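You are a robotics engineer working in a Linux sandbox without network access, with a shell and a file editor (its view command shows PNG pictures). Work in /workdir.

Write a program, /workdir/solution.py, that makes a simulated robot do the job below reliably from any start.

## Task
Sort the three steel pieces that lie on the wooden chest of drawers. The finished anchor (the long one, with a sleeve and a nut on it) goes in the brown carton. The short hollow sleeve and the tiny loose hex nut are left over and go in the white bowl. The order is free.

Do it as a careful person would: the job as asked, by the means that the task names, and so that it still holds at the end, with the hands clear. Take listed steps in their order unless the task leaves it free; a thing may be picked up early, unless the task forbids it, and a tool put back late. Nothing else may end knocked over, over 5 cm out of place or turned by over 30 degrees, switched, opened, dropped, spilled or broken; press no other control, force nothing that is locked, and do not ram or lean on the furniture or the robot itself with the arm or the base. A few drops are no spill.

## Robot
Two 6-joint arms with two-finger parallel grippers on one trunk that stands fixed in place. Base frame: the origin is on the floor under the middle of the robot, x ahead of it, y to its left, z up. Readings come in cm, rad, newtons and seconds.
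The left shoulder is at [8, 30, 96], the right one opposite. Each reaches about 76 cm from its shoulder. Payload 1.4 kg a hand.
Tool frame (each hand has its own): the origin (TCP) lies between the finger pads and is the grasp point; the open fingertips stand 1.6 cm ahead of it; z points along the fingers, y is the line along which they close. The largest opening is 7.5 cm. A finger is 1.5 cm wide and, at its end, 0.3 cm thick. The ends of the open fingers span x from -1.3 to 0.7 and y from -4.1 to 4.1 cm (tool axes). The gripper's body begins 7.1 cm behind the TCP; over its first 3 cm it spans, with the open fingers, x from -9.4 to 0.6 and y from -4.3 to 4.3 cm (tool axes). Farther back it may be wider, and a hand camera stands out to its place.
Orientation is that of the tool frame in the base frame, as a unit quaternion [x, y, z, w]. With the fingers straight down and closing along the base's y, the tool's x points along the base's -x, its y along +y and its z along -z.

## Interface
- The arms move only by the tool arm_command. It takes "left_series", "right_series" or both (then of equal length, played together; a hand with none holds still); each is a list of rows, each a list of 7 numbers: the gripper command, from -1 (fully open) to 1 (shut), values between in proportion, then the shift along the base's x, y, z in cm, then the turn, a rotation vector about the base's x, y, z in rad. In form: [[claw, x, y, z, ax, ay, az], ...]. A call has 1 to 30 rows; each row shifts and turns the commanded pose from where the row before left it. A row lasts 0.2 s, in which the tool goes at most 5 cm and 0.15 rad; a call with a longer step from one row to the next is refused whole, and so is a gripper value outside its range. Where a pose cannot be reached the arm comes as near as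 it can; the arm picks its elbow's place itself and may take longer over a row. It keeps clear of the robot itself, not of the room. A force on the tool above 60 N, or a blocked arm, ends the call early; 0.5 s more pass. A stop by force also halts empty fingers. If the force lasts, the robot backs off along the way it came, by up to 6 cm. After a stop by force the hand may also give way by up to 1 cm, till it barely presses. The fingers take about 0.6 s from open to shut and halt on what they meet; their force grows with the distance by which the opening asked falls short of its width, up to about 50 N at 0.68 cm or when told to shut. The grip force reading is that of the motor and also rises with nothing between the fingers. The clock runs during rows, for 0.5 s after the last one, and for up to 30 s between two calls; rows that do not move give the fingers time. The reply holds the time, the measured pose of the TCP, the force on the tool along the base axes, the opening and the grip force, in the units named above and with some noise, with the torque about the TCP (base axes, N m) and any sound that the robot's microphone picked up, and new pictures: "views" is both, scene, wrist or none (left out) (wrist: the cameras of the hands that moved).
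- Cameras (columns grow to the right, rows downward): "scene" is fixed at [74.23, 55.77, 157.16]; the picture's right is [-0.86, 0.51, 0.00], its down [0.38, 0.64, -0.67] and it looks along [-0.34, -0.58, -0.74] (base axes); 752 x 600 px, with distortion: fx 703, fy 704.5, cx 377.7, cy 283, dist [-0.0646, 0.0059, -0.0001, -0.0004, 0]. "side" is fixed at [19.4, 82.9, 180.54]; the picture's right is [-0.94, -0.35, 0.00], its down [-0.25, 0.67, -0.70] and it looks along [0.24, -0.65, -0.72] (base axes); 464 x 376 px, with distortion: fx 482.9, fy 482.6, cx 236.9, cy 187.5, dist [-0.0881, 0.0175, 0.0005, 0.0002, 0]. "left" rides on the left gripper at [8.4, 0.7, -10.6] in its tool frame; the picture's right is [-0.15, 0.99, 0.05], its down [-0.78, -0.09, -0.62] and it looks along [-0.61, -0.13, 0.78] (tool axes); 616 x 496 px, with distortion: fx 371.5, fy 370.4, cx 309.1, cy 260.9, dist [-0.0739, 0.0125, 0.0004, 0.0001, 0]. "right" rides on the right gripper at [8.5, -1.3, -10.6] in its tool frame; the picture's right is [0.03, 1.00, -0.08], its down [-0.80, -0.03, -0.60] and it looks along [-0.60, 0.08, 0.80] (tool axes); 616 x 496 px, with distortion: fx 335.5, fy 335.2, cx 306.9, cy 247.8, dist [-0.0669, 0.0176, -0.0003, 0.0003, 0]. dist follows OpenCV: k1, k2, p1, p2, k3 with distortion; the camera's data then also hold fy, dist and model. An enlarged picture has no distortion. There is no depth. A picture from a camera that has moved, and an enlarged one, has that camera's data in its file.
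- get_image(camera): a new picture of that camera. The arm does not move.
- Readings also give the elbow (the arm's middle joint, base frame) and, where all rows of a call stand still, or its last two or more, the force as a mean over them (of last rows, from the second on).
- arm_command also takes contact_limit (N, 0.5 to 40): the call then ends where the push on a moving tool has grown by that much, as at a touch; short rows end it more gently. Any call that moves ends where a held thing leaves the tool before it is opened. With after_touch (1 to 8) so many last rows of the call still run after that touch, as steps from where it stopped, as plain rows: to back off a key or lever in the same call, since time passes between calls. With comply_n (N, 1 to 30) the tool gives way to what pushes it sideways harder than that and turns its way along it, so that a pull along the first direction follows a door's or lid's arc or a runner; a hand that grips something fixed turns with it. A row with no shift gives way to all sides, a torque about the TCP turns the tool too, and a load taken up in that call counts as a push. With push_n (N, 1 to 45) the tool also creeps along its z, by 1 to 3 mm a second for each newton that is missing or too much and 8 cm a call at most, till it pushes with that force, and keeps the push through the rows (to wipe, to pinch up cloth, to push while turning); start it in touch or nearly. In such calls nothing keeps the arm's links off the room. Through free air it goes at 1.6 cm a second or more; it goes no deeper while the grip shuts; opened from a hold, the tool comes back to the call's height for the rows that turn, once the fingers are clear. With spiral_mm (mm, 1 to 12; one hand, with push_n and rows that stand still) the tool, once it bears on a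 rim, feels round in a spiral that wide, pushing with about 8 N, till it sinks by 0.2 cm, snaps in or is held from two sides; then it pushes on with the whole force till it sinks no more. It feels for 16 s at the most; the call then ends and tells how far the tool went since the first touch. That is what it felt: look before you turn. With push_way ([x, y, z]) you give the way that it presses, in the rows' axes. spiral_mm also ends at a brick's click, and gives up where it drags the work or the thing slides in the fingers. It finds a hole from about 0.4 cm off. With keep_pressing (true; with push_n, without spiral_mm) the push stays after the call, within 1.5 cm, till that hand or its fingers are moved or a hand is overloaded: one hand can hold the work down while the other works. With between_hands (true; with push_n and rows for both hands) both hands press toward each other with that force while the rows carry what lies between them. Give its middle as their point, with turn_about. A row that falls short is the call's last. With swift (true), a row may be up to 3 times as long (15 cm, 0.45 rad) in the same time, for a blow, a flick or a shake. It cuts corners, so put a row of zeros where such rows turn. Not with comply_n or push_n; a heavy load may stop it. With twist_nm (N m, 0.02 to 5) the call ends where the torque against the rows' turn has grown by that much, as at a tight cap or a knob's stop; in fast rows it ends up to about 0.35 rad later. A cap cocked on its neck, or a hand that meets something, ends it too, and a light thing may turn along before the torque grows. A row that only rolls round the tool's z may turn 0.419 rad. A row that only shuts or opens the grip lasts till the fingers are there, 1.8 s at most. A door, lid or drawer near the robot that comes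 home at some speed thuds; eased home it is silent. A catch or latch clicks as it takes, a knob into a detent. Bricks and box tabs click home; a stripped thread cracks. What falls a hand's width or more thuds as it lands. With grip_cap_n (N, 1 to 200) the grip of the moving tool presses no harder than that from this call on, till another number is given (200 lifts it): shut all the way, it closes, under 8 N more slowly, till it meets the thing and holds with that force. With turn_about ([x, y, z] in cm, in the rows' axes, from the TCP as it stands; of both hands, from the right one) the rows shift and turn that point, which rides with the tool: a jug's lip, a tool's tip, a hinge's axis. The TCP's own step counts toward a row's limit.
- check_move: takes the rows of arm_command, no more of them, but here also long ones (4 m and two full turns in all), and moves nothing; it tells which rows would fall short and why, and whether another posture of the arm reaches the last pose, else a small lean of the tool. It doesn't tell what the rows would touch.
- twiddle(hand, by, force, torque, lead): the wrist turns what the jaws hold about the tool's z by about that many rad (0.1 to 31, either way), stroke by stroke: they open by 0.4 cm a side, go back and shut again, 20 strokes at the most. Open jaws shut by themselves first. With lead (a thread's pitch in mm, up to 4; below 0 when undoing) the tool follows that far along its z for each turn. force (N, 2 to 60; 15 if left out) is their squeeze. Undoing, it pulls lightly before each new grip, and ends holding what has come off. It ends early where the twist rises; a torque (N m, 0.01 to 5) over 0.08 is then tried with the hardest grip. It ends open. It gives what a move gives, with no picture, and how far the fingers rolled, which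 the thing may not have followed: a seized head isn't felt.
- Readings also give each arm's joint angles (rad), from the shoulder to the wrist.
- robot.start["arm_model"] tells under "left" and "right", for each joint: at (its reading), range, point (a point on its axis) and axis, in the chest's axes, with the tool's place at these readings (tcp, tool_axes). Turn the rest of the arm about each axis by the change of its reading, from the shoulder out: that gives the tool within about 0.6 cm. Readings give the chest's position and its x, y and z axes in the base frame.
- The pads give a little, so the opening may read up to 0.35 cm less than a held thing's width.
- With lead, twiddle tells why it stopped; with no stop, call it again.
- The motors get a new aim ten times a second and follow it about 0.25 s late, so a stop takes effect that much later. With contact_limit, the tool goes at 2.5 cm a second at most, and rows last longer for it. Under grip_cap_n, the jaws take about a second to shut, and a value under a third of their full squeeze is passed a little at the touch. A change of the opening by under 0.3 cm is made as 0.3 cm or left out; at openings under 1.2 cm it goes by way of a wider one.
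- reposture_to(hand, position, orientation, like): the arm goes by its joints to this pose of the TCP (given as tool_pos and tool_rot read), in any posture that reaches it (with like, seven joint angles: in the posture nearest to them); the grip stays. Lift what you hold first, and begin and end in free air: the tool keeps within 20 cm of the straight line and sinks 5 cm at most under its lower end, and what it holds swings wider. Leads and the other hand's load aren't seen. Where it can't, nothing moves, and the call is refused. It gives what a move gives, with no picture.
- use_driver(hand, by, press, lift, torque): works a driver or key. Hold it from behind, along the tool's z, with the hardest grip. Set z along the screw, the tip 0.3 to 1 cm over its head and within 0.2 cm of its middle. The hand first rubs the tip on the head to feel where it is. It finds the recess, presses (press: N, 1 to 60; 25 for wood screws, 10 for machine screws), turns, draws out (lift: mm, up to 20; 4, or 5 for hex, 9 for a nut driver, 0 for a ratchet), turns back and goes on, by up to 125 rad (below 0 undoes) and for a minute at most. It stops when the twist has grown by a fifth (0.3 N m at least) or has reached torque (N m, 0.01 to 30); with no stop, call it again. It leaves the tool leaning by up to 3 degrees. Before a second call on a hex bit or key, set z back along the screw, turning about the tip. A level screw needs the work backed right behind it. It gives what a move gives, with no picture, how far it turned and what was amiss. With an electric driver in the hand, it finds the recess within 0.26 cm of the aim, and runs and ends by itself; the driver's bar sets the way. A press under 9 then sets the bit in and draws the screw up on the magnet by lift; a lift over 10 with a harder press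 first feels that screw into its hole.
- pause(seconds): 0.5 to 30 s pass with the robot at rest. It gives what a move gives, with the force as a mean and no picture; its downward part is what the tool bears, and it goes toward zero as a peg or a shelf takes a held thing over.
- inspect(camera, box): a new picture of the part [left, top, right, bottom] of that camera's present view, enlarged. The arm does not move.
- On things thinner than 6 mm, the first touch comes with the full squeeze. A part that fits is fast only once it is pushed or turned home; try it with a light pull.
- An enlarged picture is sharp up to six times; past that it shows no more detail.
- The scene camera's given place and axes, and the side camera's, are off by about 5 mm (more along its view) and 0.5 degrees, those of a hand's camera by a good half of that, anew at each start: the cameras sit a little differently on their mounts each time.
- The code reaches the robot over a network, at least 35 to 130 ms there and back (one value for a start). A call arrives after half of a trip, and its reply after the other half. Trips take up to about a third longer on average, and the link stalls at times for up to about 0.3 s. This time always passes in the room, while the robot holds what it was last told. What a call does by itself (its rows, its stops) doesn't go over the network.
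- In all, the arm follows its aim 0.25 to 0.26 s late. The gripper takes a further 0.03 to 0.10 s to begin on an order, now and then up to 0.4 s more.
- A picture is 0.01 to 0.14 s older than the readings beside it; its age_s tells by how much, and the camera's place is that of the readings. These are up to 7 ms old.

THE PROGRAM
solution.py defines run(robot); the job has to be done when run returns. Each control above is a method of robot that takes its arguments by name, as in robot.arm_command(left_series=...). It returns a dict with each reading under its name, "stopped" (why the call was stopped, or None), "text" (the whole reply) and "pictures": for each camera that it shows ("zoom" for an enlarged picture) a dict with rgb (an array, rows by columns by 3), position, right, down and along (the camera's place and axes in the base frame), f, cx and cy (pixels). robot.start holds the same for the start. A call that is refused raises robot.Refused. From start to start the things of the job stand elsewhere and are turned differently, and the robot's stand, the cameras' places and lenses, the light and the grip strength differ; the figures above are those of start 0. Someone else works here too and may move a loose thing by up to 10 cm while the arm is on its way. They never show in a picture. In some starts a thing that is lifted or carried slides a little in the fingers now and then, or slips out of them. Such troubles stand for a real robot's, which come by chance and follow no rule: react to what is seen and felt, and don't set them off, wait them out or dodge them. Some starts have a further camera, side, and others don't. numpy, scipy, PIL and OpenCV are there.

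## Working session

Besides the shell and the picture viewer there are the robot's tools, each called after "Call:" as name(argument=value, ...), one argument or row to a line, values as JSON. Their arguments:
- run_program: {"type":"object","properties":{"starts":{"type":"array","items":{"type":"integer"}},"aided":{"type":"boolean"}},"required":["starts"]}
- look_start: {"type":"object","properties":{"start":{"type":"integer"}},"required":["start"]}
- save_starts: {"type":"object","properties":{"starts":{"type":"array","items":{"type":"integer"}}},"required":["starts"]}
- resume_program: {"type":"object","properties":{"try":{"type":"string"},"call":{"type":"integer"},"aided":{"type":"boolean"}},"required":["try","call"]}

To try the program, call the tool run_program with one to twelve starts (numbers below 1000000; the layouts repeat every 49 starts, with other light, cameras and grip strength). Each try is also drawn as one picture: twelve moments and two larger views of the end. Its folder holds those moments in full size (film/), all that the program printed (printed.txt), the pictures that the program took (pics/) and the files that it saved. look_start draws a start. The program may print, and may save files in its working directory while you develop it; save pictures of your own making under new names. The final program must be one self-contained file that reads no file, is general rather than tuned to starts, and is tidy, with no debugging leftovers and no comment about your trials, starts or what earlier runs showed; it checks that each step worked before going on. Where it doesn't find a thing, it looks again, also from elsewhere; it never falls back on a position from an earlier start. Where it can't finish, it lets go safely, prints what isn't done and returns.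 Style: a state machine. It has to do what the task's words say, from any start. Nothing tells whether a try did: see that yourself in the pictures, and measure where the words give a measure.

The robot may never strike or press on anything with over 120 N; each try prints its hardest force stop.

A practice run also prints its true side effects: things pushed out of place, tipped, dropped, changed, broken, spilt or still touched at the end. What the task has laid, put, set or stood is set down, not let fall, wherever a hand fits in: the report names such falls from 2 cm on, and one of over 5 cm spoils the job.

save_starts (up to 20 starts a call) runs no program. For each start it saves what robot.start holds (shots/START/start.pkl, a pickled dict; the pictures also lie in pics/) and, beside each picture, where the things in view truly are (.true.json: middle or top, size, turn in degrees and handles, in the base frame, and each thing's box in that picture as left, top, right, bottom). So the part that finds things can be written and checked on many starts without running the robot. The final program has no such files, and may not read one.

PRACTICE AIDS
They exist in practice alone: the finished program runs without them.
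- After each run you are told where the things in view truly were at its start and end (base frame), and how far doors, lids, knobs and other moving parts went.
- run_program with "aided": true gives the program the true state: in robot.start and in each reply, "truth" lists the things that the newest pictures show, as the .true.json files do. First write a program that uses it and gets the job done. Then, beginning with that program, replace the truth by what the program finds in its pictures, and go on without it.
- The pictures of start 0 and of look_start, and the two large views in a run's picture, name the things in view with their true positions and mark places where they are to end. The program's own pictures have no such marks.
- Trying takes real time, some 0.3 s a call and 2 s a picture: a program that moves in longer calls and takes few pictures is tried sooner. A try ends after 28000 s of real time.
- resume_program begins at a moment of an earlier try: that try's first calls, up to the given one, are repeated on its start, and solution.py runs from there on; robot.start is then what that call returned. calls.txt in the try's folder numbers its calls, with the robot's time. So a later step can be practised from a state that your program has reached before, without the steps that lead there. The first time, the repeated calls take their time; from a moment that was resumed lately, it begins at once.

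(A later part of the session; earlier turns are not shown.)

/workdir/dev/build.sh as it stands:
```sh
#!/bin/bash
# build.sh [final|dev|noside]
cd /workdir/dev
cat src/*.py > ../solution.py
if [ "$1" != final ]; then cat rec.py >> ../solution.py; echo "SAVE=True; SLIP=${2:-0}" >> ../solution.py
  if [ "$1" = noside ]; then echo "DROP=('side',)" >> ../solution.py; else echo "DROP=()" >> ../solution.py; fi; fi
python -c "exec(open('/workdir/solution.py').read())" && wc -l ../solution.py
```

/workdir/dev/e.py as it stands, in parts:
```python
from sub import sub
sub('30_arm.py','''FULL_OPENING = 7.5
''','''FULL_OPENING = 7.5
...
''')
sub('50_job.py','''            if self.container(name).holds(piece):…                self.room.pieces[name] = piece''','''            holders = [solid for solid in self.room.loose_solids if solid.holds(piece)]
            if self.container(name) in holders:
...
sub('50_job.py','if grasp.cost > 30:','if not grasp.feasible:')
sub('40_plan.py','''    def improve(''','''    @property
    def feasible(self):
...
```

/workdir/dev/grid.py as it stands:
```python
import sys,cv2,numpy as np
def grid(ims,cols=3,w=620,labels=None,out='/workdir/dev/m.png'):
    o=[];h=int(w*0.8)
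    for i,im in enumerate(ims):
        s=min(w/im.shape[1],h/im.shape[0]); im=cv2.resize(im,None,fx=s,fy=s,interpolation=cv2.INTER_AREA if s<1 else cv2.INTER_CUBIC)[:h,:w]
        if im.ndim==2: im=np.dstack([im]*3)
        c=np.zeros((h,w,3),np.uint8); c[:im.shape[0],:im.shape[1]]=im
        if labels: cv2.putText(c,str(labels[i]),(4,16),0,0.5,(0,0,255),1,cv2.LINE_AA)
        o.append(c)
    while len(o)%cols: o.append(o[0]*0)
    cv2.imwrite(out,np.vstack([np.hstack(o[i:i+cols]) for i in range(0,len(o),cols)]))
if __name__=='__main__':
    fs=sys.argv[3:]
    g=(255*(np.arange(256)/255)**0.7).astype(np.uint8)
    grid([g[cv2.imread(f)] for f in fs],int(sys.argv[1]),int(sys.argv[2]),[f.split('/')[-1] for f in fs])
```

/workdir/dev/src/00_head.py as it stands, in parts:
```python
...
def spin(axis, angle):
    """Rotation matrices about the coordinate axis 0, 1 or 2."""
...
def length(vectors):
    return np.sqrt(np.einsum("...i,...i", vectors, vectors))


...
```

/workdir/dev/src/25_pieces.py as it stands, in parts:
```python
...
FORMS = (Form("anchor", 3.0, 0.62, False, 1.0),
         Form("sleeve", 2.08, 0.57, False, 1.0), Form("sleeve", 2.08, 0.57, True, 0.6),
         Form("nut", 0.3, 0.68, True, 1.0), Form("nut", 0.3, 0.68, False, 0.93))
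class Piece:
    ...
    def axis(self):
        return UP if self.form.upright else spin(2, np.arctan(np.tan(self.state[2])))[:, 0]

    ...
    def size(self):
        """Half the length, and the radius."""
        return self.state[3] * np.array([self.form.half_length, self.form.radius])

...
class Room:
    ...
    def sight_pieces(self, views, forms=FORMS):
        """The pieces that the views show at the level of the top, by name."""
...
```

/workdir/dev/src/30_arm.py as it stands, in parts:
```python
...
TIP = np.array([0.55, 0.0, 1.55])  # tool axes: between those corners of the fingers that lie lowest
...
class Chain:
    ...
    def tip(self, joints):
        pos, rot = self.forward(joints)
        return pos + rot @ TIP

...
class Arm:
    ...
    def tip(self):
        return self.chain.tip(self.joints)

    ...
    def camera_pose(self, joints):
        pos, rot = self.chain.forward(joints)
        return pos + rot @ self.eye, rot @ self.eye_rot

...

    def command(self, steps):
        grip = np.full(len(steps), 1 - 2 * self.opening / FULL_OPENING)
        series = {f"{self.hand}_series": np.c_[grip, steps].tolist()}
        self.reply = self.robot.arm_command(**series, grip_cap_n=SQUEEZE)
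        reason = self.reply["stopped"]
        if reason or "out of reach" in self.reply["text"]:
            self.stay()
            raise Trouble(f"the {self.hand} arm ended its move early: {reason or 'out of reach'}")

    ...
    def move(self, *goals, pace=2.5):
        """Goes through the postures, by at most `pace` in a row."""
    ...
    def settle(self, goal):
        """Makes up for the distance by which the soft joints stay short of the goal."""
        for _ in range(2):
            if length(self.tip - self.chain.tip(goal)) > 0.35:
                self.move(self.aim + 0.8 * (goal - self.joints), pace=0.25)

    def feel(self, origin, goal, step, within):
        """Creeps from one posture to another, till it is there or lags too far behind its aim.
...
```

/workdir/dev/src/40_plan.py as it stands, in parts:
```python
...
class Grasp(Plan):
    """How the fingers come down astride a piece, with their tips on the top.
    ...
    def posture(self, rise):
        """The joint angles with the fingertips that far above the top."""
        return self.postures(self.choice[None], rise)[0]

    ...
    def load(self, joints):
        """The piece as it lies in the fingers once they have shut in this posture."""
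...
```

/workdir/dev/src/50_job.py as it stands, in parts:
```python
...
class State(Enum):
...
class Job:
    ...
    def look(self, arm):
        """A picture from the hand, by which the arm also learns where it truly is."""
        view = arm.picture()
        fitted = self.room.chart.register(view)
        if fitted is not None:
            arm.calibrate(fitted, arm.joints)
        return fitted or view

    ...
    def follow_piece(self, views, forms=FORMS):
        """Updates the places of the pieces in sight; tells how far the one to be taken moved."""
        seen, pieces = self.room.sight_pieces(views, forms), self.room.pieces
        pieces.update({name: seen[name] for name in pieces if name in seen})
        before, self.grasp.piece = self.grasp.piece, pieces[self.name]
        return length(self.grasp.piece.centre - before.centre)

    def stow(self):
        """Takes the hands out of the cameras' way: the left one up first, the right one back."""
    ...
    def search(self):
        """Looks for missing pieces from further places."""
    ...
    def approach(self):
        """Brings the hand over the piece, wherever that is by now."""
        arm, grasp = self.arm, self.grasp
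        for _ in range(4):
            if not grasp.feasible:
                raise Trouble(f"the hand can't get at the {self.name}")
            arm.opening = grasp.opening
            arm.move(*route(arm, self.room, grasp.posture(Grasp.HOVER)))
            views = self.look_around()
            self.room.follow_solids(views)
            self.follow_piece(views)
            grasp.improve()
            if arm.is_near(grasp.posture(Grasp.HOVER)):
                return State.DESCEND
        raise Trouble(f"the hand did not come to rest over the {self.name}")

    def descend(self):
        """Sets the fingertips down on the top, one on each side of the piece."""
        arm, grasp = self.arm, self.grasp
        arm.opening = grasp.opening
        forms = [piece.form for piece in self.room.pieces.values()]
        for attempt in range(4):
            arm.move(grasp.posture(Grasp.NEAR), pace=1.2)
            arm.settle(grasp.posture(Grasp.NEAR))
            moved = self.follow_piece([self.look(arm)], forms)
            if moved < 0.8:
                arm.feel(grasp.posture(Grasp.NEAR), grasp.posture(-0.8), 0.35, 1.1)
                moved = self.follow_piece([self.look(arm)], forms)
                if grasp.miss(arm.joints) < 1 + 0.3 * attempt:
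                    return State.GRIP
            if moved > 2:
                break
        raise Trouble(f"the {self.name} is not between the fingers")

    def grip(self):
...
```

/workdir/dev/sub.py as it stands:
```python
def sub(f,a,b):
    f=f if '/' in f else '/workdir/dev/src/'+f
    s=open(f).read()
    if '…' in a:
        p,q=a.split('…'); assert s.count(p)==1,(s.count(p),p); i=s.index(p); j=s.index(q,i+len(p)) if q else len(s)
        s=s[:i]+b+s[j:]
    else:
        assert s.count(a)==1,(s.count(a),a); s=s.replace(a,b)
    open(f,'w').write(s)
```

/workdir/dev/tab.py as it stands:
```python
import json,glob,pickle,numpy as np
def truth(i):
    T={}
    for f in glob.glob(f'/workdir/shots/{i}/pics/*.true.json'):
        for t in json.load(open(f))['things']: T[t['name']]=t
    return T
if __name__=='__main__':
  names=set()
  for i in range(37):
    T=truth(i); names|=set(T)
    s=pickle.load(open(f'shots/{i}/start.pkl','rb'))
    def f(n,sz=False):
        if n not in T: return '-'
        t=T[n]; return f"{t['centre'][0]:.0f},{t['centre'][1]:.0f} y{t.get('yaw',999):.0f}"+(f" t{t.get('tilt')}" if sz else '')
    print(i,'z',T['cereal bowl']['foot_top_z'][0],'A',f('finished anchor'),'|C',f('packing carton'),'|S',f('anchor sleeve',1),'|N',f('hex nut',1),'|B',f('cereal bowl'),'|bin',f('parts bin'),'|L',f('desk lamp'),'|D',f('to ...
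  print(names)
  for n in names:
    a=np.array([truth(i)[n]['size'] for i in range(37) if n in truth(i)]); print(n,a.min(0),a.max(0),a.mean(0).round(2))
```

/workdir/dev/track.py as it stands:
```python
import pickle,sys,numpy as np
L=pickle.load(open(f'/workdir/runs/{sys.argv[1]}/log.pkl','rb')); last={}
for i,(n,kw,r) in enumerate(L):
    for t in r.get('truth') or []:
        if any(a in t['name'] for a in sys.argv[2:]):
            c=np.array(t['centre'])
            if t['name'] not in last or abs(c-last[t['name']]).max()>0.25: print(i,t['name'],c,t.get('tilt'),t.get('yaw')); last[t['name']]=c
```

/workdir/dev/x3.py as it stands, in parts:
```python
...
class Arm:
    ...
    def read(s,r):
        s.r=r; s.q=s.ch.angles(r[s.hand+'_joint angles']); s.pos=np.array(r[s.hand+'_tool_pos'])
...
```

```bash
cd /workdir; python dev/track.py 012_start79 nut 2>&1 | head -20; for d in runs/012_*; do python - "$d" <<'E'
import pickle,sys,numpy as np,re
d=sys.argv[1]
L=pickle.load(open(d+'/log.pkl','rb'))
T={}
for n,kw,r in L[:20]:
    for t in r.get('truth') or []: T.setdefault(t['name'],t)
tr=open(d+'/trace.txt').read()
h=float(re.search(r' h ([\d.]+)',tr).group(1))
ht=T['cereal bowl']['foot_top_z'][0]
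g=[float(l.strip(' ]\n').split()[-1]) for l in tr.splitlines() if l.startswith(' miss')]
print(d[5:],'h',h,ht,round(h-ht,2),'gaps',g[:6],re.findall(r'eye (\w+ \[.*\])',tr),'sleeve',T['anchor sleeve']['size'],re.search(r'sleeve\^? \[([^\]]*)\]',tr).group(1).split()[-1])
E
done
```

```text
0 hex nut [ 46.3 -21.5  91.9] 0 -11.0
52 hex nut [ 45.1 -22.   91.9] 0 -37.0
206 hex nut [ 44.8 -22.4  91.9] 0 -23.0
262 hex nut [ 44.3 -22.6  91.9] 0 -8.0
318 hex nut [ 39.5 -23.4  91.9] 0 -51.0
374 hex nut [ 38.3 -23.6  93.1] 3 -50.0
375 hex nut [ 61.9 -13.4 101.7] 21 -49.0
381 hex nut [ 61.8 -13.1 101.1] 21 -48.0
382 hex nut [ 61.8 -13.  101.6] 21 -47.0
384 hex nut [ 62.3 -12.9 100.4] 21 -47.0
385 hex nut [ 62.4 -12.8 100. ] 21 -47.0
386 hex nut [ 62.8 -12.7  99.3] 20 -47.0
387 hex nut [ 62.9 -12.7  98.2] 19 -47.0
388 hex nut [ 63.4 -12.5  97.5] 19 -47.0
389 hex nut [ 63.9 -12.4  96.6] 19 -47.0
390 hex nut [ 63.9 -12.4  95.4] 18 -47.0
391 hex nut [ 64.4 -12.3  95.2] 18 -47.0
392 hex nut [ 64.4 -12.2  94.1] 17 -47.0
393 hex nut [ 64.9 -12.1  94.1] 18 -47.0
394 hex nut [ 64.9 -12.1  92.9] 18 -47.0
012_start105 h 92.97 92.4 0.57 gaps [0.04, 0.03, -0.01] ['right [ 0.23 -0.11 -0.04]', 'left [-0.29 -0.05 -0.06]'] sleeve [1.2, 1.2, 4.5] 1.05
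012_start76 h 82.19 82.9 -0.71 gaps [0.3, 0.29, 0.23] ['right [-0.14 -0.07  0.29]', 'left [ 0.15 -0.03 -0.59]'] sleeve [1.1, 1.1, 4.0] 0.98
012_start77 h 89.07 88.6 0.47 gaps [0.11, 0.07, 0.02] ['right [0.05 0.03 0.23]', 'left [ 0.28  0.32 -0.45]'] sleeve [1.2, 1.2, 4.3] 1.03
012_start78 h 83.5 83.6 -0.1 gaps [0.05, 0.0, 0.0] ['right [ 0.34 -0.3  -0.48]', 'left [ 0.13 -0.09  0.45]'] sleeve [1.1, 1.1, 4.1] 0.96
012_start79 h 89.78 91.5 -1.72 gaps [0.63, 0.64, 0.55, 0.57, 0.28, 0.63] ['right [-0.09  0.16  0.22]', 'left [-0.08  0.04 -0.04]'] sleeve [1.2, 1.2, 4.5] 1.1
012_start80 h 89.42 89.8 -0.38 gaps [0.13, 0.13, 0.16, 0.15] ['right [-0.05 -0.08 -0.04]', 'left [-0.08 -0.11 -0.06]'] sleeve [1.2, 1.2, 4.4] 1.03
012_start81 h 92.63 91.1 1.53 gaps [-0.2, -0.11, -0.14] ['right [-0.54 -0.18  0.67]', 'left [ 0.31 -0.02 -0.05]'] sleeve [1.2, 1.2, 4.5] 1.02
012_start82 h 81.93 82.7 -0.77 gaps [0.37, 0.33, 0.26] ['right [ 0.16 -0.06  0.14]', 'left [ 0.16 -0.04 -0.23]'] sleeve [1.1, 1.1, 4.1] 0.98
012_start83 h 89.98 89.6 0.38 gaps [-0.02, 0.02, -0.01] ['right [-0.1  -0.11  0.12]', 'left [-0.39 -0.13  0.13]'] sleeve [1.2, 1.2, 4.3] 1.02
012_start84 h 82.38 83.0 -0.62 gaps [0.15, 0.12, 0.09] ['right [-0.23  0.17  0.07]', 'left [0.19 0.17 0.14]'] sleeve [1.1, 1.1, 4.1] 0.97
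012_start85 h 91.44 92.1 -0.66 gaps [0.22, 0.18, 0.18] ['right [ 0.19  0.17 -0.3 ]', 'left [0.49 0.1  0.21]'] sleeve [1.2, 1.2, 4.5] 1.07
012_start98 h 84.43 83.2 1.23 gaps [-0.21, -0.11, 0.02, -0.06] ['right [ 0.08  0.16 -0.26]', 'left [-0.48 -0.19  0.4 ]'] sleeve [1.1, 1.1, 4.1] 0.94
```

```bash
cd /workdir/dev; python - <<'E'
from sub import sub
sub('30_arm.py','''    def command(self, steps):''','''    def calibrate_reach(self, gap):
        """Corrects the fingertips' distance from the camera by the gap that a touch belied."""
        ray = self.tip - self.camera_pose(self.joints)[0]
        share = gap * -ray[2] / (ray[2] ** 2 + 9)  # a flat ray tells little
        self.eye = self.eye - share * (TIP - self.eye)
        self.chain.base = self.chain.base + share * ray

    def command(self, steps):''')
sub('50_job.py','''    def follow_piece(self, views, forms=FORMS):…    def stow(self):''','''    def follow_pieces(self, views, forms=FORMS):
        """Updates the places of the pieces in sight."""
        seen, pieces = self.room.sight_pieces(views, forms), self.room.pieces
        pieces.update({name: seen[name] for name in pieces if name in seen})
        self.grasp.piece = pieces[self.name]

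    def look_closely(self):
        """Follows the piece before the fingers, and tells how far it is from where it was."""
        before = self.grasp.piece
        self.follow_pieces([self.look(self.arm)], [p.form for p in self.room.pieces.values()])
        piece = self.grasp.piece
        along = (piece.centre - before.centre) @ piece.axis
        if abs(along) < 0.7 * piece.size[0]:  # seen end-on, its ends are hard to place
            piece.state[:2] -= along * piece.axis[:2]
        return length(piece.centre - before.centre)

''')
sub('50_job.py','self.follow_piece(views)\n','self.follow_pieces(views)\n')
sub('50_job.py','''        forms = [piece.form for piece in self.room.pieces.values()]
…            if moved > 2:''','''        for attempt in range(4):
            arm.move(grasp.posture(Grasp.NEAR), pace=1.2)
            arm.settle(grasp.posture(Grasp.NEAR))
            moved = self.look_closely()
            if moved < 0.8:
                arm.feel(grasp.posture(Grasp.NEAR), grasp.posture(-0.8), 0.35, 1.1)
                moved = self.look_closely()
                gap = grasp.offset(arm.joints)[2] - 0.1
                if abs(gap) < 0.8 and not arm.has_touched:
                    arm.calibrate_reach(gap)
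                if grasp.miss(arm.joints) < 1 + 0.3 * attempt:
                    return State.GRIP
''')
sub('40_plan.py','''    def miss(self, joints):…    def load(self, joints):''','''    def offset(self, joints):
        """How far the fingertips are ahead of their place, to its left and above it."""
        here, there = self.arm.chain.tip(np.array([joints, self.posture(0)]))
        return (here - there) @ spin(2, self.Choice(*self.choice).heading)

    def miss(self, joints):
        """The offset as a multiple of what does no harm."""
        ahead = 0.25 + 0.2 * self.piece.size[0] * (not self.piece.form.upright)
        return abs(self.offset(joints) / [ahead, 0.7, 0.5]).max()

''')
E
grep -n "has_touched" src/*.py
```

```text
src/50_job.py:218:                if abs(gap) < 0.8 and not arm.has_touched:
```

```bash
cd /workdir/dev; python - <<'E'
from sub import sub
sub('50_job.py','if abs(gap) < 0.8 and not arm.has_touched:','if abs(gap) < 0.8:')
E
rm -f ../runs/011_*/log.pkl ../runs/005_*/log.pkl; df -h /workdir | tail -1; ./build.sh dev
```

```text
/dev/vda        252G  4.3G   77G   6% /
1525 ../solution.py
```

Call:
run_program(
  starts=[79,98,74,81],
  aided=true,
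)

```text
start 79: the program ran to its end; ended at 231 s after 177 calls; force stops 0; side effects: none; picture: runs/013_start79/film.png
truly, at the start (base frame, cm): finished anchor middle [48.7, 8.2, 92.3], turned -93.0 degrees; packing carton middle [64.3, 3.7, 94.4], turned -101.0 degrees; anchor sleeve middle [48.4, -32.5, 92.1], turned -93.0 degrees; cereal bowl middle [63.5, -14.1, 95.1], turned 176.0 degrees; hex nut middle [46.3, -21.5, 91.9], turned -11.0 degrees; parts bin middle [59.3, 23.7, 98.0], turned -72.0 degrees; top chest drawer middle [58.3, -9.5, 77.7], slid to 0.0 (shut 0.0, open 39.9)
truly, at the end (base frame, cm): finished anchor middle [65.3, 4.2, 92.7], turned -81.0 degrees; packing carton middle [64.1, 4.0, 94.4], turned -101.0 degrees; anchor sleeve middle [65.3, -15.4, 93.0], turned -72.0 degrees; cereal bowl middle [64.3, -13.9, 95.1], turned 176.0 degrees; parts bin middle [59.3, 23.7, 98.0], turned -72.0 degrees
truly, parts that move: top chest drawer slides from 0 (shut) to 399 (open) mm: 0 at the start, 0 to 0 on the way, 0 at the end; desk lamp switch slides from 0 (shut) to 2 (open) mm: -0 at the start, -0 to -0 on the way, -0 at the end; second chest drawer slides from 0 (shut) to 399 (open) mm: 0 at the start, 0 to 0 on the way, 0 at the end
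Done: the anchor is in the carton, the sleeve and the nut are in the bowl.
cpu 58

start 98: the program ran to its end; ended at 288 s after 223 calls; force stops 0; side effects: none; picture: runs/013_start98/film.png
truly, at the start (base frame, cm): finished anchor middle [50.0, 23.0, 83.8], turned -84.0 degrees; packing carton middle [65.0, 23.4, 85.8], turned 87.0 degrees; anchor sleeve middle [56.0, -13.4, 83.7], turned -84.0 degrees; cereal bowl middle [64.3, 0.3, 86.2], turned 180.0 degrees; hex nut middle [50.0, -11.2, 83.5], turned 177.0 degrees; parts bin middle [55.8, 37.5, 89.7], turned -63.0 degrees; desk lamp middle [75.1, -22.1, 105.3], turned -104.0 degrees; desk lamp switch middle [80.8, -28.2, 85.3], slid to -0.0 (shut 0.0, open 0.2); top chest drawer middle [61.3, 8.6, 70.6], slid to 0.0 (shut 0.0, open 36.2)
truly, at the end (base frame, cm): finished anchor middle [66.1, 22.3, 84.2], turned -178.0 degrees; packing carton middle [65.0, 23.4, 85.8], turned 87.0 degrees; anchor sleeve middle [64.9, -0.1, 84.5], turned -47.0 degrees; cereal bowl middle [64.3, 0.3, 86.2], turned 180.0 degrees; hex nut middle [64.9, 1.8, 84.2], turned -177.0 degrees; parts bin middle [55.8, 37.5, 89.7], turned -63.0 degrees
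truly, parts that move: desk lamp switch slides from 0 (shut) to 2 (open) mm: -0 at the start, -0 to -0 on the way, -0 at the end; top chest drawer slides from 0 (shut) to 362 (open) mm: 0 at the start, 0 to 0 on the way, 0 at the end; second chest drawer slides from 0 (shut) to 362 (open) mm: 0 at the start, 0 to 0 on the way, 0 at the end
DESCEND: the anchor is not between the fingers
Done: the anchor is in the carton, the sleeve and the nut are in the bowl.
cpu 70

start 74: the program ran to its end; ended at 507 s after 287 calls; force stops 0; side effects: none; picture: runs/013_start74/film.png
truly, at the start (base frame, cm): finished anchor middle [55.9, 20.9, 92.4], turned -92.0 degrees; packing carton middle [73.9, 14.8, 94.6], turned -45.0 degrees; anchor sleeve middle [56.6, -19.7, 92.3], turned -92.0 degrees; cereal bowl middle [73.6, -4.6, 95.3], turned 160.0 degrees; hex nut middle [55.0, -11.0, 92.0], turned -46.0 degrees; parts bin middle [68.1, 37.5, 98.4], turned -90.0 degrees; top chest drawer middle [65.9, 3.5, 77.9], slid to 0.0 (shut 0.0, open 39.8); desk lamp switch middle [81.2, -39.7, 94.0], slid to -0.0 (shut 0.0, open 0.2); desk lamp middle [76.0, -32.1, 116.0], turned -112.0 degrees
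truly, at the end (base frame, cm): finished anchor middle [73.5, 15.7, 92.9], turned 66.0 degrees; packing carton middle [72.7, 14.3, 94.7], turned -41.0 degrees; anchor sleeve middle [73.3, -6.3, 93.2], turned -67.0 degrees; cereal bowl middle [73.0, -4.7, 95.3], turned 158.0 degrees; hex nut middle [71.7, -4.4, 92.9], turned -58.0 degrees; parts bin middle [68.1, 37.5, 98.4], turned -90.0 degrees
truly, parts that move: top chest drawer slides from 0 (shut) to 398 (open) mm: 0 at the start, 0 to 0 on the way, 0 at the end; desk lamp switch slides from 0 (shut) to 2 (open) mm: -0 at the start, -0 to -0 on the way, -0 at the end; second chest drawer slides from 0 (shut) to 398 (open) mm: 0 at the start, 0 to 0 on the way, 0 at the end
DESCEND: the left arm ended its move early: out of reach
WITHDRAW: the left arm ended its move early: out of reach
WITHDRAW: the left arm ended its move early: out of reach
WITHDRAW: the left arm ended its move early: out of reach
WITHDRAW: the left arm ended its move early: out of reach
DESCEND: the left arm ended its move early: out of reach
Done: the anchor is in the carton, the sleeve and the nut are in the bowl.
cpu 79

start 81: the program ran to its end; ended at 241 s after 178 calls; force stops 0; side effects: none; picture: runs/013_start81/film.png
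truly, at the start (base frame, cm): finished anchor middle [50.4, 18.1, 91.8], turned -86.0 degrees; packing carton middle [71.2, 10.7, 93.8], turned -159.0 degrees; anchor sleeve middle [55.4, -22.3, 91.7], turned -86.0 degrees; cereal bowl middle [71.4, -8.8, 94.5], turned 168.0 degrees; hex nut middle [49.7, -17.6, 91.4], turned -146.0 degrees; parts bin middle [56.8, 38.6, 97.4], turned -84.0 degrees; top chest drawer middle [62.2, 1.8, 77.2], slid to 0.0 (shut 0.0, open 39.9); desk lamp switch middle [82.1, -39.6, 93.4], slid to -0.0 (shut 0.0, open 0.2); desk lamp middle [76.1, -32.6, 115.4], turned -106.0 degrees
truly, at the end (base frame, cm): finished anchor middle [70.3, 10.7, 92.2], turned 100.0 degrees; packing carton middle [69.2, 10.6, 93.8], turned -166.0 degrees; anchor sleeve middle [71.7, -10.3, 92.5], turned -63.0 degrees; cereal bowl middle [70.5, -8.7, 94.5], turned 165.0 degrees; hex nut middle [72.2, -6.5, 92.2], turned 11.0 degrees; parts bin middle [56.8, 38.6, 97.4], turned -84.0 degrees
truly, parts that move: top chest drawer slides from 0 (shut) to 399 (open) mm: 0 at the start, 0 to 0 on the way, 0 at the end; desk lamp switch slides from 0 (shut) to 2 (open) mm: -0 at the start, -0 to -0 on the way, -0 at the end; second chest drawer slides from 0 (shut) to 399 (open) mm: 0 at the start, 0 to 0 on the way, 0 at the end
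Done: the anchor is in the carton, the sleeve and the nut are in the bowl.
cpu 58
```

```bash
cd /workdir; cut -c1-190 runs/013_start74/trace.txt | grep -v "cal right" | head -120
```

```text
== STOW None call 1 t=0.0
== SURVEY None call 3 t=6.8
 eye right [-0.08  0.2  -0.22]
 eye left [ 0.09 -0.07  0.51]
 [16] reg [0, 50, 10, 182] 
 [16] cal left tip [ 26.36  14.16 107.35] d [ 0.85  1.48 -1.29] rot [ 3.04  3.49 -1.38]
 [16] cal left tip [ 31.87  24.11 109.03] d [-0.17 -0.2   0.01] rot [-0.47  0.42 -0.27]
 h 91.45 front 47.375 [ 1.   -0.02] 
  bowl [73.97 -5.03  0.03  0.97  0.    0.  ] [2.07] 
  bin [68.7  36.78  0.01  0.97  0.02  0.02] [1.8] 
  carton [74.23 14.25  2.35  1.03  0.    0.  ] [2.56] 
  lamp [ 86.08 -36.74  -0.02   0.99   0.     0.  ] [1.36]
== CHOOSE None call 17 t=None
 [17] cal left tip [ 31.86  24.08 109.09] d [-0.   -0.03  0.07] rot [0.04 0.09 0.05]
 seen anchor [56.39 20.5   0.06  1.05] 3.02 sleeve [ 56.95 -19.97   3.09   1.06] 3.60 nut^ [ 55.41 -11.32   0.33   1.08] 3.65
 plan Grasp right [ 0.35  0.45  0.   -0.    4.    0.6   0.   -1.84] 0.0
 plan SetDown right [-4.   -4.   -0.43  0.58  0.78 -0.01 -1.1  -0.68  0.09] 108.52 fall 0.38
 plan Grasp left [-0.73  0.72  0.   -0.    4.    0.66  0.   -0.99] 0.6
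 plan SetDown left [-4.    4.    4.   -0.97  0.9   1.6  -0.14  0.51  0.14] 41.91 fall 7.3
== APPROACH nut call 21 t=None
 [22] cal left tip [52.12 -9.09 98.22] d [-0.94  0.03 -0.15] rot [0.68 0.39 0.24]
 seen anchor [56.36 20.43  0.04  1.07] 0.78 sleeve [ 56.94 -19.95   3.1    1.06] 2.67 nut^ [ 55.4  -11.32   1.9    1.08] 3.66
 plan Grasp left [-0.72  0.74  0.   -0.    4.    0.67 -0.   -3.33] 0.67
== DESCEND nut call 26 t=None
 [29] cal left tip [ 54.36 -11.18  92.44] d [-0.88 -0.04 -0.36] rot [0.31 0.47 0.09]
 seen sleeve [ 56.38 -20.58   2.5    1.02] 0.51 nut^ [ 55.47 -11.38   2.37   1.05] 0.98
 feel False calls 30 39 tip [ 55.57 -11.25  91.21] goal [ 55.34 -11.27  90.65] lag [  4.  -9.  53. -28.  -7.   7.] w 3.93
 [40] reg [66, 67] 
 [40] cal left tip [ 55.72 -11.56  91.53] d [ 0.15 -0.31  0.32] rot [-0.22 -0.29 -0.48]
 seen sleeve [ 56.71 -20.71   2.6    1.04] 0.81 nut^ [ 55.48 -11.39   2.41   1.04] 0.96
 miss 1.68 [ 0.33 -0.26  0.09]
 [43] cal left tip [ 55.   -10.71  93.2 ] d [ 0.07  0.51 -0.32] rot [ 0.02 -0.1   0.33]
 seen nut^ [ 55.46 -11.38   2.39   1.06] 0.98
 feel False calls 44 50 tip [53.04 -9.74 90.92] goal [ 55.34 -11.27  90.65] lag [    7.   866. -1762.   979.   -10.     3.] w 3.93
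 [51] reg [0, 0, 39, 0, 0, 0, 0, 0] 
 [51] cal left tip [54.5  -9.95 91.57] d [ 1.46 -0.21  0.64] rot [-0.52 -0.54 -0.35]
 seen anchor [ 57.4  -21.8    2.44   1.03] 0.75 nut^ [ 55.72 -11.65   2.22   1.03] 0.86
 miss 7.38 [-1.08  1.57  0.11]
 [54] cal left tip [ 53.86 -11.36  93.23] d [-1.66  0.02 -0.37] rot [0.44 0.61 0.37]
 seen nut^ [ 55.46 -11.37   2.36   1.05] 0.97 sleeve [ 56.3  -20.55   2.52   1.  ] 0.47
== RECOVER nut call 61 t=88.2
 opening 4.0 3.93 0.0
== WITHDRAW nut call 63 t=90.9
== RECOVER nut call 65 t=93.2
 opening 4.0 3.93 0.1
== WITHDRAW nut call 67 t=95.6
== RECOVER nut call 69 t=97.9
 opening 4.0 3.93 0.1
== WITHDRAW nut call 71 t=100.4
== RECOVER nut call 73 t=102.6
 opening 4.0 3.93 0.0
== WITHDRAW nut call 75 t=105.3
== RECOVER nut call 77 t=107.2
 opening 4.0 3.93 0.0
== WITHDRAW nut call 79 t=109.9
 opening 7.5 7.5 0.1
== CHOOSE nut call 81 t=115.0
 [81] cal left tip [ 31.85  23.83 109.4 ] d [1.93 0.11 0.14] rot [-0.62 -0.94 -0.15]
 seen anchor [56.39 20.5   0.06  1.05] 3.01 sleeve [ 56.95 -19.98   3.09   1.06] 3.49 nut^ [ 55.41 -11.3    1.07   1.08] 3.60
 plan Grasp right [-0.04  0.62  0.    0.    4.    0.6  -0.   -2.58] 0.02
 plan SetDown right [-4.   -4.   -0.15  0.79  0.6  -1.51 -1.2  -0.98  0.13] 122.16 fall 1.62
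 plan Grasp left [-0.53  0.75 -0.12 -0.6   2.6   1.4   1.   -4.81] 196.36
 plan SetDown left [-2.89  0.19 -1.83 -0.7   0.91 -1.6  -0.09  0.01  0.07] 18.05 fall 5.27
== APPROACH sleeve call 85 t=None
 [86] cal left tip [ 31.85  23.81 109.42] d [-0.   -0.02  0.02] rot [0.01 0.02 0.03]
 seen anchor [56.41 20.48  0.05  1.06] 2.29 sleeve [ 56.97 -20.     3.1    1.06] 2.64 nut^ [ 55.4  -11.32  -0.1    1.07] 2.72
 plan Grasp right [-0.04  0.62  0.    0.    4.    0.6  -0.   -2.58] 0.02
== DESCEND sleeve call 90 t=None
 seen nut^ [ 55.46 -11.25   0.23   1.06] 0.94 sleeve [ 56.94 -19.97   3.11   1.05] 0.96
 feel False calls 93 100 tip [ 56.73 -19.94  91.51] goal [ 56.76 -19.97  90.66] lag [ -4.  25.  10. -14.  -3.   2.] w 3.9
 seen nut^ [ 55.47 -11.23   0.65   1.05] 0.93 sleeve [ 56.93 -19.95   3.1    1.04] 0.96
 miss 0.19 [-0.02 -0.02  0.09]
== GRIP sleeve call 102 t=None
 opening 0 1.12 21.3
 plan SetDown right [-0.81 -2.06  3.42  0.29  1.08 -0.13 -0.07 -0.11  0.08] 13.11 fall 4.43
== CARRY sleeve call 105 t=146.6
 [106] cal left tip [ 31.83  23.76 109.42] d [-0.01 -0.04  0.  ] rot [ 0.04 -0.01  0.04]
 [107] reg [0, 30, 0, 30, 30, 32, 30, 30] 
 plan SetDown right [-0.85 -1.91  3.49  0.31  1.09 -0.12 -0.1  -0.08  0.09] 13.31 fall 4.46
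== SET_DOWN sleeve call 110 t=None
 feel True calls 112 119 tip [73.31 -7.   96.65] goal [73.3  -6.93 96.73] lag [  3.  15. -32.  22.   3.  -2.] w 1.12
 feel False calls 120 124 tip [73.65 -6.84 96.08] goal [73.3  -6.93 95.73] lag [  4.   9. -17.  54.   3.  -2.] w 1.12
 opening 2.6 2.62 0.1
== WITHDRAW sleeve call 127 t=178.3
 opening 7.5 7.47 0.1
== CHOOSE sleeve call 129 t=184.7
 [129] cal left tip [ 31.84  23.82 109.43] d [0.01 0.05 0.01] rot [-0.05  0.02 -0.05]
 seen anchor [56.4  20.49  0.06  1.05] 3.08 nut^ [ 55.42 -11.32   1.86   1.08] 3.63
 plan Grasp left [ 0.04  0.62 -0.    0.    4.    0.6   0.   -2.02] 0.04
 plan SetDown left [ 1.09  1.11  1.67 -0.42  0.97  0.22 -0.31 -0.19  0.13] 5.69 fall 2.61
== APPROACH anchor call 133 t=None
 [134] cal left tip [53.12 20.42 98.39] d [-0.07  0.    0.05] rot [0.05 0.18 0.45]
 seen anchor [56.38 20.5   0.06  1.05] 2.40 nut^ [ 55.41 -11.3    1.11   1.08] 2.73
 plan Grasp left [ 0.04  0.62 -0.    0.    4.    0.6   0.   -2.02] 0.04
== DESCEND anchor call 138 t=None
 [140] cal left tip [56.16 20.09 93.36] d [-0.   -0.31  0.08] rot [ 0.1  -0.11 -0.22]
 seen anchor [56.45 20.43  0.04  1.08] 0.79
 feel False calls 141 148 tip [56.29 20.35 91.46] goal [56.17 20.42 90.66] lag [  3.  19.  16. -12.  -3.   3.] w 3.9
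 [149] cal left tip [56.27 20.46 91.5 ] d [-0.03  0.12  0.04] rot [-0.05  0.16  0.04]
 seen anchor [56.54 20.43  0.03  1.09] 0.74
 miss 0.18 [-0.01  0.04  0.09]
== GRIP anchor call 150 t=None
 opening 0 1.14 20.4
 plan SetDown left [ 1.06  1.2   1.53 -0.41  0.97  0.23 -0.29 -0.23  0.14] 5.37 fall 2.48
== CARRY anchor call 153 t=214.8
 [154] reg [0, 28, 29, 31, 9, 28, 28, 30] FAILED
 plan SetDown left [ 1.06  1.2   1.53 -0.41  0.97  0.23 -0.29 -0.23  0.14] 5.37 fall 2.48
== SET_DOWN anchor call 158 t=None
 feel False calls 159 168 tip [75.69 15.59 94.82] goal [75.34 15.56 94.3 ] lag [  2.  19. -14.  32.  -0.   3.] w 1.14
 opening 2.6 2.64 0.1
== WITHDRAW anchor call 171 t=242.5
 opening 7.5 7.46 0.1
== CHOOSE anchor call 173 t=249.1
 [173] cal left tip [ 32.06  24.07 109.54] d [ 0.17  0.25 -0.21] rot [-0.16 -0.3  -0.42]
 MOVED carton [74.23 14.25  2.35] [73.12 13.75  2.42] [0.85 1.83]
 seen nut^ [ 55.41 -11.32   1.07   1.08] 3.58
 plan Grasp right [ 0.35  0.45  0.    0.    4.    0.6  -0.   -1.73] 0.0
 plan SetDown right [-3.75 -3.85  4.    0.02  0.84  1.35 -0.13 -0.15  0.27] 37.52 fall 7.09
 plan Grasp left [-0.73  0.73 -0.    0.01  4.01  0.69 -0.   -2.8 ] 0.63
 plan SetDown left [-3.45  3.98  4.   -0.17  1.12  0.23 -0.94 -0.05 -0.  ] 26.45 fall 5.72
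```

```bash
cd /workdir; awk '/== APPROACH anchor/{p=1} p' runs/013_start98/trace.txt | grep -v "cal right" | cut -c1-200 | head -60; grep " miss " runs/013_start79/trace.txt runs/013_start81/trace.txt
```

```text
== APPROACH anchor call 137 t=None
 [138] cal left tip [48.11 21.18 92.39] d [-0.31  0.5   0.64] rot [0.28 0.37 0.38]
 seen anchor [50.53 23.83  0.22  0.92] 1.58
 plan Grasp left [ 0.39  0.75  0.12 -0.6   3.61  0.81 -0.48 -0.11] 4.79
 [143] cal left tip [46.26 20.13 90.96] d [0.11 0.13 0.07] rot [ 0.24  0.11 -0.15]
 seen anchor [50.58 23.87  0.23  0.92] 1.52
 plan Grasp left [ 0.39  0.75  0.12 -0.6   3.61  0.81 -0.48 -0.11] 4.9
== DESCEND anchor call 147 t=None
 [149] cal left tip [48.84 23.01 86.83] d [-0.06 -0.38  0.25] rot [-0.3  -0.19 -0.35]
 seen anchor [50.56 23.77  0.23  0.96] 0.86
 feel False calls 150 158 tip [48.74 23.41 84.47] goal [48.76 23.33 83.84] lag [  4.  30.  11. -33.   5.  -6.] w 3.63
 [159] reg [45, 45, 0, 0, 0, 0, 46, 46] 
 [159] cal left tip [48.7  23.37 84.67] d [-0.05 -0.04  0.21] rot [0.22 0.   0.27]
 seen anchor [52.63 24.5   0.24  0.93] 0.68
 miss 2.95 [-2.29 -0.72  0.07]
== RECOVER anchor call 160 t=None
 opening 3.61 3.63 0.2
== WITHDRAW anchor call 162 t=204.9
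 opening 7.5 7.46 0.0
== CHOOSE anchor call 164 t=210.5
 [164] cal left tip [ 32.63  24.53 110.11] d [ 0.3  -0.07 -1.15] rot [-0.37 -0.18  0.06]
 seen anchor [50.56 23.82  0.23  0.92] 1.65
 plan Grasp left [ 0.38  0.75  0.12 -0.6   3.38  0.74 -0.31 -1.83] 4.67
 plan SetDown left [ 1.3   0.04  0.76  0.73  0.5  -0.76 -0.11  0.24  0.15] 3.72 fall 1.57
 plan Grasp right [ 1.02  0.75 -0.12 -0.6   4.86  1.18 -0.22 -0.15] 14.53
 plan SetDown right [-3.3  -2.09 -1.61  0.72  0.83 -1.43 -1.2  -0.89  0.1 ] 93.07 fall 0.54
== APPROACH anchor call 168 t=None
 [169] cal left tip [46.1  21.09 92.16] d [-0.12  0.35  0.76] rot [ 0.31  0.09 -0.03]
 seen anchor [50.53 23.78  0.22  0.93] 1.67
 plan Grasp left [ 0.38  0.75  0.12 -0.6   3.38  0.74 -0.31 -1.83] 4.55
== DESCEND anchor call 173 t=None
 [175] cal left tip [48.58 23.05 86.72] d [-0.16 -0.21  0.18] rot [-0.04  0.25 -0.33]
 seen anchor [50.58 23.8   0.22  0.96] 0.86
 feel False calls 176 184 tip [48.86 23.36 84.48] goal [48.69 23.34 83.83] lag [  3.  26.  14. -27.   3.  -3.] w 3.23
 [185] reg [45, 45, 0, 0, 0, 0, 45, 45] 
 [185] cal left tip [48.76 23.31 84.69] d [-0.1  -0.05  0.21] rot [ 0.06 -0.04  0.21]
 seen anchor [51.49 24.04  0.3   0.99] 0.67
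 miss 0.17 [-0.02  0.11  0.08]
== GRIP anchor call 186 t=None
 opening 0 1.02 28.5
 plan SetDown left [ 1.18 -0.8   0.    0.6   0.42 -0.94 -0.25  0.3   0.11] 3.11 fall 1.2
== CARRY anchor call 189 t=240.1
 [190] reg [39, 48, 48, 48, 46, 51, 46, 49] 
 [190] cal left tip [63.43 23.5  93.7 ] d [-0.5   0.06 -0.49] rot [-0.4   0.31  0.02]
 plan SetDown left [ 0.93 -0.13  0.24  0.75  0.47 -1.02 -0.16 -0.19  0.11] 3.55 fall 1.4
 [195] reg [59, 59] 
 [195] cal left tip [64.63 21.03 94.12] d [-0.16  0.39 -0.01] rot [ 0.05 -0.16  0.32]
 plan SetDown left [ 0.89 -0.69  0.    0.65  0.43 -1.11  0.06 -0.05  0.18] 3.3 fall 1.31
== SET_DOWN anchor call 199 t=None
 feel True calls 202 210 tip [65.87 21.74 87.25] goal [65.97 21.57 87.22] lag [  4.  23. -49.  17.   8.   4.] w 1.02
 feel False calls 211 215 tip [66.33 21.7  86.75] goal [65.97 21.57 86.22] lag [-0. 22. -4. 17.  2. -0.] w 1.02
 opening 2.6 2.61 0.1
== WITHDRAW anchor call 218 t=279.5
 opening 7.5 7.49 0.1
== CHOOSE anchor call 220 t=285.6
 [220] cal left tip [ 32.8   24.82 110.86] d [ 1.11 -0.35 -0.63] rot [ 0.08 -0.42  0.09]
 seen anchor [66.16 22.86  1.52  0.92] 0.77
runs/013_start79/trace.txt: miss 2.56 [0.6  0.28 0.17]
runs/013_start79/trace.txt: miss 0.64 [0.16 0.02 0.11]
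runs/013_start79/trace.txt: miss 0.21 [0.02 0.07 0.11]
runs/013_start79/trace.txt: miss 0.37 [ 0.35 -0.06  0.16]
runs/013_start81/trace.txt: miss 1.82 [-0.44 -0.12  0.06]
runs/013_start81/trace.txt: miss 0.52 [-0.12 -0.04  0.09]
runs/013_start81/trace.txt: miss 0.19 [ 0.02 -0.1   0.09]
runs/013_start81/trace.txt: miss 0.39 [-0.35  0.08  0.05]
```

```bash
cd /workdir; cut -c1-190 runs/013_start74/trace.txt | awk '/CHOOSE anchor call 173/{p=1} p' | tail -n +8 | head -90; cat dev/replay.py; cat dev/t_plan.py
```

```text
 plan Grasp left [-0.73  0.73 -0.    0.01  4.01  0.69 -0.   -2.8 ] 0.63
 plan SetDown left [-3.45  3.98  4.   -0.17  1.12  0.23 -0.94 -0.05 -0.  ] 26.45 fall 5.72
== APPROACH nut call 177 t=None
 [178] cal left tip [52.18 -8.81 98.18] d [-0.72  0.06 -0.2 ] rot [0.81 0.33 0.41]
 [179] cal right tip [ 31.92 -23.96 110.28] d [-0.04  0.01  0.03] rot [-0.01  0.01 -0.04]
 seen nut^ [ 55.41 -11.33   0.29   1.09] 3.63
 plan Grasp left [-0.72  0.74 -0.    0.01  3.98  0.67 -0.   -1.69] 0.67
== DESCEND nut call 182 t=None
 [185] reg [0, 66] 
 [185] cal left tip [ 54.33 -11.25  91.68] d [-0.93 -0.02 -0.4 ] rot [0.47 0.59 0.12]
 seen nut^ [ 55.5  -11.39   2.58   1.04] 0.94
 feel False calls 186 192 tip [ 55.2  -11.49  91.29] goal [ 55.38 -11.28  90.65] lag [ 8. 25. -9. -2. -5.  5.] w 3.85
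 [193] reg [63, 63] 
 [193] cal left tip [ 55.38 -11.69  91.57] d [ 0.18 -0.2   0.28] rot [-0.26 -0.16 -0.27]
 seen nut^ [ 55.48 -11.37   2.44   1.04] 0.95
 miss 1.31 [ 0.04 -0.45  0.11]
 [197] cal left tip [ 54.69 -10.85  92.42] d [ 0.06  0.01 -0.15] rot [ 0.14 -0.06  0.02]
 seen nut^ [ 55.43 -11.36   2.41   1.05] 0.98
 feel False calls 198 203 tip [52.94 -9.34 90.92] goal [ 55.31 -11.25  90.65] lag [    7.   989. -1990.  1136.   -15.     4.] w 3.87
 [204] reg [0, 0, 0, 0, 0, 0, 0, 0] FAILED
 seen
 miss 15.3 [-2.92  2.47 -0.05]
 [209] reg [0, 0, 0, 0, 0, 0, 0, 0] FAILED
 seen
 feel False calls 210 230 tip [27.43 12.66 77.24] goal [ 55.03 -11.01  90.52] lag [   -5.  3796. -8175.  4270.    11.    -3.] w 3.85
 [231] reg [0, 0, 0, 0, 0, 0, 0, 0] FAILED
 seen
 miss 144.24 [-27.37  23.48 -13.96]
== RECOVER nut call 235 t=432.7
 opening 3.98 3.85 0.1
== WITHDRAW nut call 237 t=435.2
 opening 7.5 7.46 0.0
== CHOOSE nut call 239 t=440.7
 [239] cal left tip [ 30.83  24.36 110.42] d [ 1.58 -0.29  0.91] rot [-0.79 -1.17 -0.01]
 [240] cal right tip [ 31.95 -23.98 110.2 ] d [ 0.03 -0.02 -0.07] rot [ 0.03 -0.06  0.03]
 seen nut^ [ 55.41 -11.32   1.12   1.08] 3.61
 plan Grasp right [ 0.34  0.45  0.   -0.    4.    0.6  -0.   -1.46] 0.0
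 plan SetDown right [ 0.01  2.01  4.    0.32  1.15  0.57 -0.73  0.6   0.08] 23.68 fall 4.3
 plan Grasp left [-0.72  0.75 -0.    0.    3.99  0.83 -0.01 -4.12] 0.77
 plan SetDown left [-4.    4.    4.   -0.96  0.94  1.6  -0.5   0.46  0.02] 43.95 fall 7.26
== APPROACH nut call 243 t=None
 [244] cal left tip [ 30.84  24.36 110.41] d [ 0.01 -0.01 -0.01] rot [-0.   -0.01  0.  ]
 [245] cal right tip [ 52.46 -12.85  98.23] d [ 0.01 -0.14 -0.  ] rot [-0.08  0.19  0.04]
 seen nut^ [ 55.41 -11.32   1.05   1.07] 2.71
 plan Grasp right [ 0.34  0.45  0.   -0.    4.    0.6  -0.   -1.46] 0.0
== DESCEND nut call 248 t=None
 [250] cal right tip [ 55.28 -11.62  93.51] d [ 0.02 -0.19 -0.03] rot [-0.09  0.09 -0.12]
 seen nut^ [ 55.42 -11.28   0.15   1.07] 0.98
 feel False calls 251 258 tip [ 55.3  -11.33  91.53] goal [ 55.13 -11.39  90.65] lag [ 2. 11. 17. -8. -2. -0.] w 4.17
 [259] cal right tip [ 55.3  -11.33  91.57] d [-0.   -0.    0.04] rot [-0.12 -0.03 -0.04]
 seen nut^ [ 55.44 -11.3    0.43   1.06] 0.97
 miss 0.81 [0.18 0.09 0.1 ]
== GRIP nut call 260 t=None
 opening 0 1.32 15.2
 plan SetDown right [-1.83  0.65  4.    0.41  1.08  0.1  -0.57  0.32  0.08] 12.0 fall 4.0
== CARRY nut call 263 t=471.4
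 [264] cal left tip [ 30.83  24.36 110.38] d [-0.01  0.   -0.02] rot [-0.   -0.04 -0.01]
 [265] reg [0, 0, 0, 8, 0, 0, 11, 0] FAILED
 plan SetDown right [-1.83  0.65  4.    0.41  1.08  0.1  -0.57  0.32  0.08] 12.0 fall 4.0
== SET_DOWN nut call 268 t=None
 feel True calls 270 277 tip [72.2  -4.51 96.34] goal [72.16 -4.34 96.61] lag [ -2.  42. -74.  46.  -2.  -6.] w 1.3
 feel False calls 278 279 tip [72.76 -4.21 96.05] goal [72.16 -4.34 95.61] lag [-2.  6. -4. 35. -1. -4.] w 1.3
 opening 2.6 2.61 0.1
== WITHDRAW nut call 282 t=498.3
 opening 7.5 7.48 0.1
== CHOOSE nut call 284 t=504.7
 [284] cal left tip [ 30.83  24.35 110.39] d [-0.   -0.01  0.01] rot [0.01 0.01 0.01]
 [285] cal right tip [ 31.87 -23.87 110.23] d [-0.03  0.4   0.02] rot [ 0.29 -0.22  0.1 ]
 seen
import glob,sys,pickle,time
exec(''.join(open(f).read() for f in sorted(glob.glob('/workdir/dev/src/*.py'))))
from grid import grid
np.set_printoptions(suppress=True,linewidth=220,precision=2)
class Fake:
    """replays the log in order of call kinds"""
    Refused=KeyError
    def __init__(s,run):
        s.L=pickle.load(open(f'/workdir/runs/{run}/log.pkl','rb')); s.start=s.L[0][2]; s.i=0
    def __getattr__(s,name):
        def f(**kw):
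            s.i+=1
            assert s.L[s.i][0]==name,(s.i,name,s.L[s.i][0])
            return s.L[s.i][2]
        return f
    def pic(s,i): return list(s.L[i][2]['pictures'].values())[0]
def surveyed(run):
    r=Fake(run); j=Job(r); j.stow(); j.survey(); return r,j
import glob,sys,time,pickle
exec(''.join(open(f).read() for f in sorted(glob.glob('/workdir/dev/src/[01234]*.py'))))
from tab import truth
np.set_printoptions(suppress=True,linewidth=220,precision=2)
NAMES=dict(anchor='finished anchor',sleeve='anchor sleeve',nut='hex nut',carton='packing carton',bowl='cereal bowl',bin='parts bin')
class R: pass
def world(i):
    T=truth(i); r=R(); r.start=pickle.load(open(f'/workdir/shots/{i}/start.pkl','rb')); h=T['cereal bowl']['foot_top_z'][0]; s=h/86
    S=T['anchor sleeve']; yaw=np.radians(S['yaw']+90); ch=Chart([],h,2.0); ch.inward=spin(2,yaw)[:2,0]; ch.front=np.array(S['centre'][:2])@ch.inward-9.2*s
    room=Room(ch)
    for t in (room.bowl,room.bin,room.carton):
        x=T[NAMES[t.name]]; sz=np.array(x['size']); a=x['yaw']; t.floor=h
        if t is room.bin: sz=sz[[1,0,2]]; a+=90
        k=sz/[2,2,1]/t.nominal/s; t.state=np.array([*x['centre'][:2],np.radians(a),k[1],k[0]/k[1]-1,k[2]/k[1]-1])
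    room.lamp.floor=h; room.lamp.state=np.array([*(np.array(S['centre'])+h/85*spin(2,yaw)@[27.8,-14.3,0])[:2],yaw,1,0,0])
    for f in (FORMS[3],FORMS[1],FORMS[0]):
        p=Piece.__new__(Piece); p.form=f; p.floor=h; p.rest=f.half_length if f.upright else f.radius; p.state=np.array([*T[NAMES[f.name]]['centre'][:2],yaw,s]); room.pieces[f.name]=p
    return r,room
def gaps(room,P,r): return ' '.join(f"{(t.name if hasattr(t,'name') else t.form.name)[:2]}{g:.1f}" for t in room.solids+list(room.pieces.values()) for g in [(t.distance(P)-r).min()] if g<t.MARGIN)
if __name__=='__main__':
  for i in map(int,sys.argv[1:]):
    r,room=world(i)
    for n in ('nut','sleeve','anchor'):
        arm=Arm(r,'left' if n=='anchor' else 'right'); c=room.carton if n=='anchor' else room.bowl; t=time.time()
        far=length((c.pos-arm.chain.base)[:2]); tilt=np.interp(far,[52,66],[0.3,0.45 if n=='nut' else 0.62])
        g=Grasp(arm,room,room.pieces[n],tilt); t1=time.time(); C=g.Choice(*g.choice)
        a=gaps(room,*arm.hull(np.array([g.posture(k) for k in (0,2,4,6.5)]),g.opening)); del room.pieces[n]
        s=SetDown(arm,room,c,g.load(g.posture(0)),0); D=s.Choice(*s.choice); up,dn=s.ends()
        print(i,n[:2],f'G {g.cost:.1f} hd{np.degrees(C.heading):.0f} t{np.degrees(C.tilt):.0f} l{np.degrees(C.lean):.0f} w{C.opening:.1f} [{a}] far{far:.0f} S {s.cost:.1f} fall{s.fall(dn):.1f} hd{np.degrees(D.heading):.0f} t{np.degrees(D.tilt):.0f} r{np.degrees(D.roll):.0f} e{dn[2]:.2f} [{gaps(room,*arm.hull(np.linspace(up,dn,12),2.6,s.load))}]',f'{t1-t:.1f} {time.time()-t1:.1f}s' if i<2 else '')
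```

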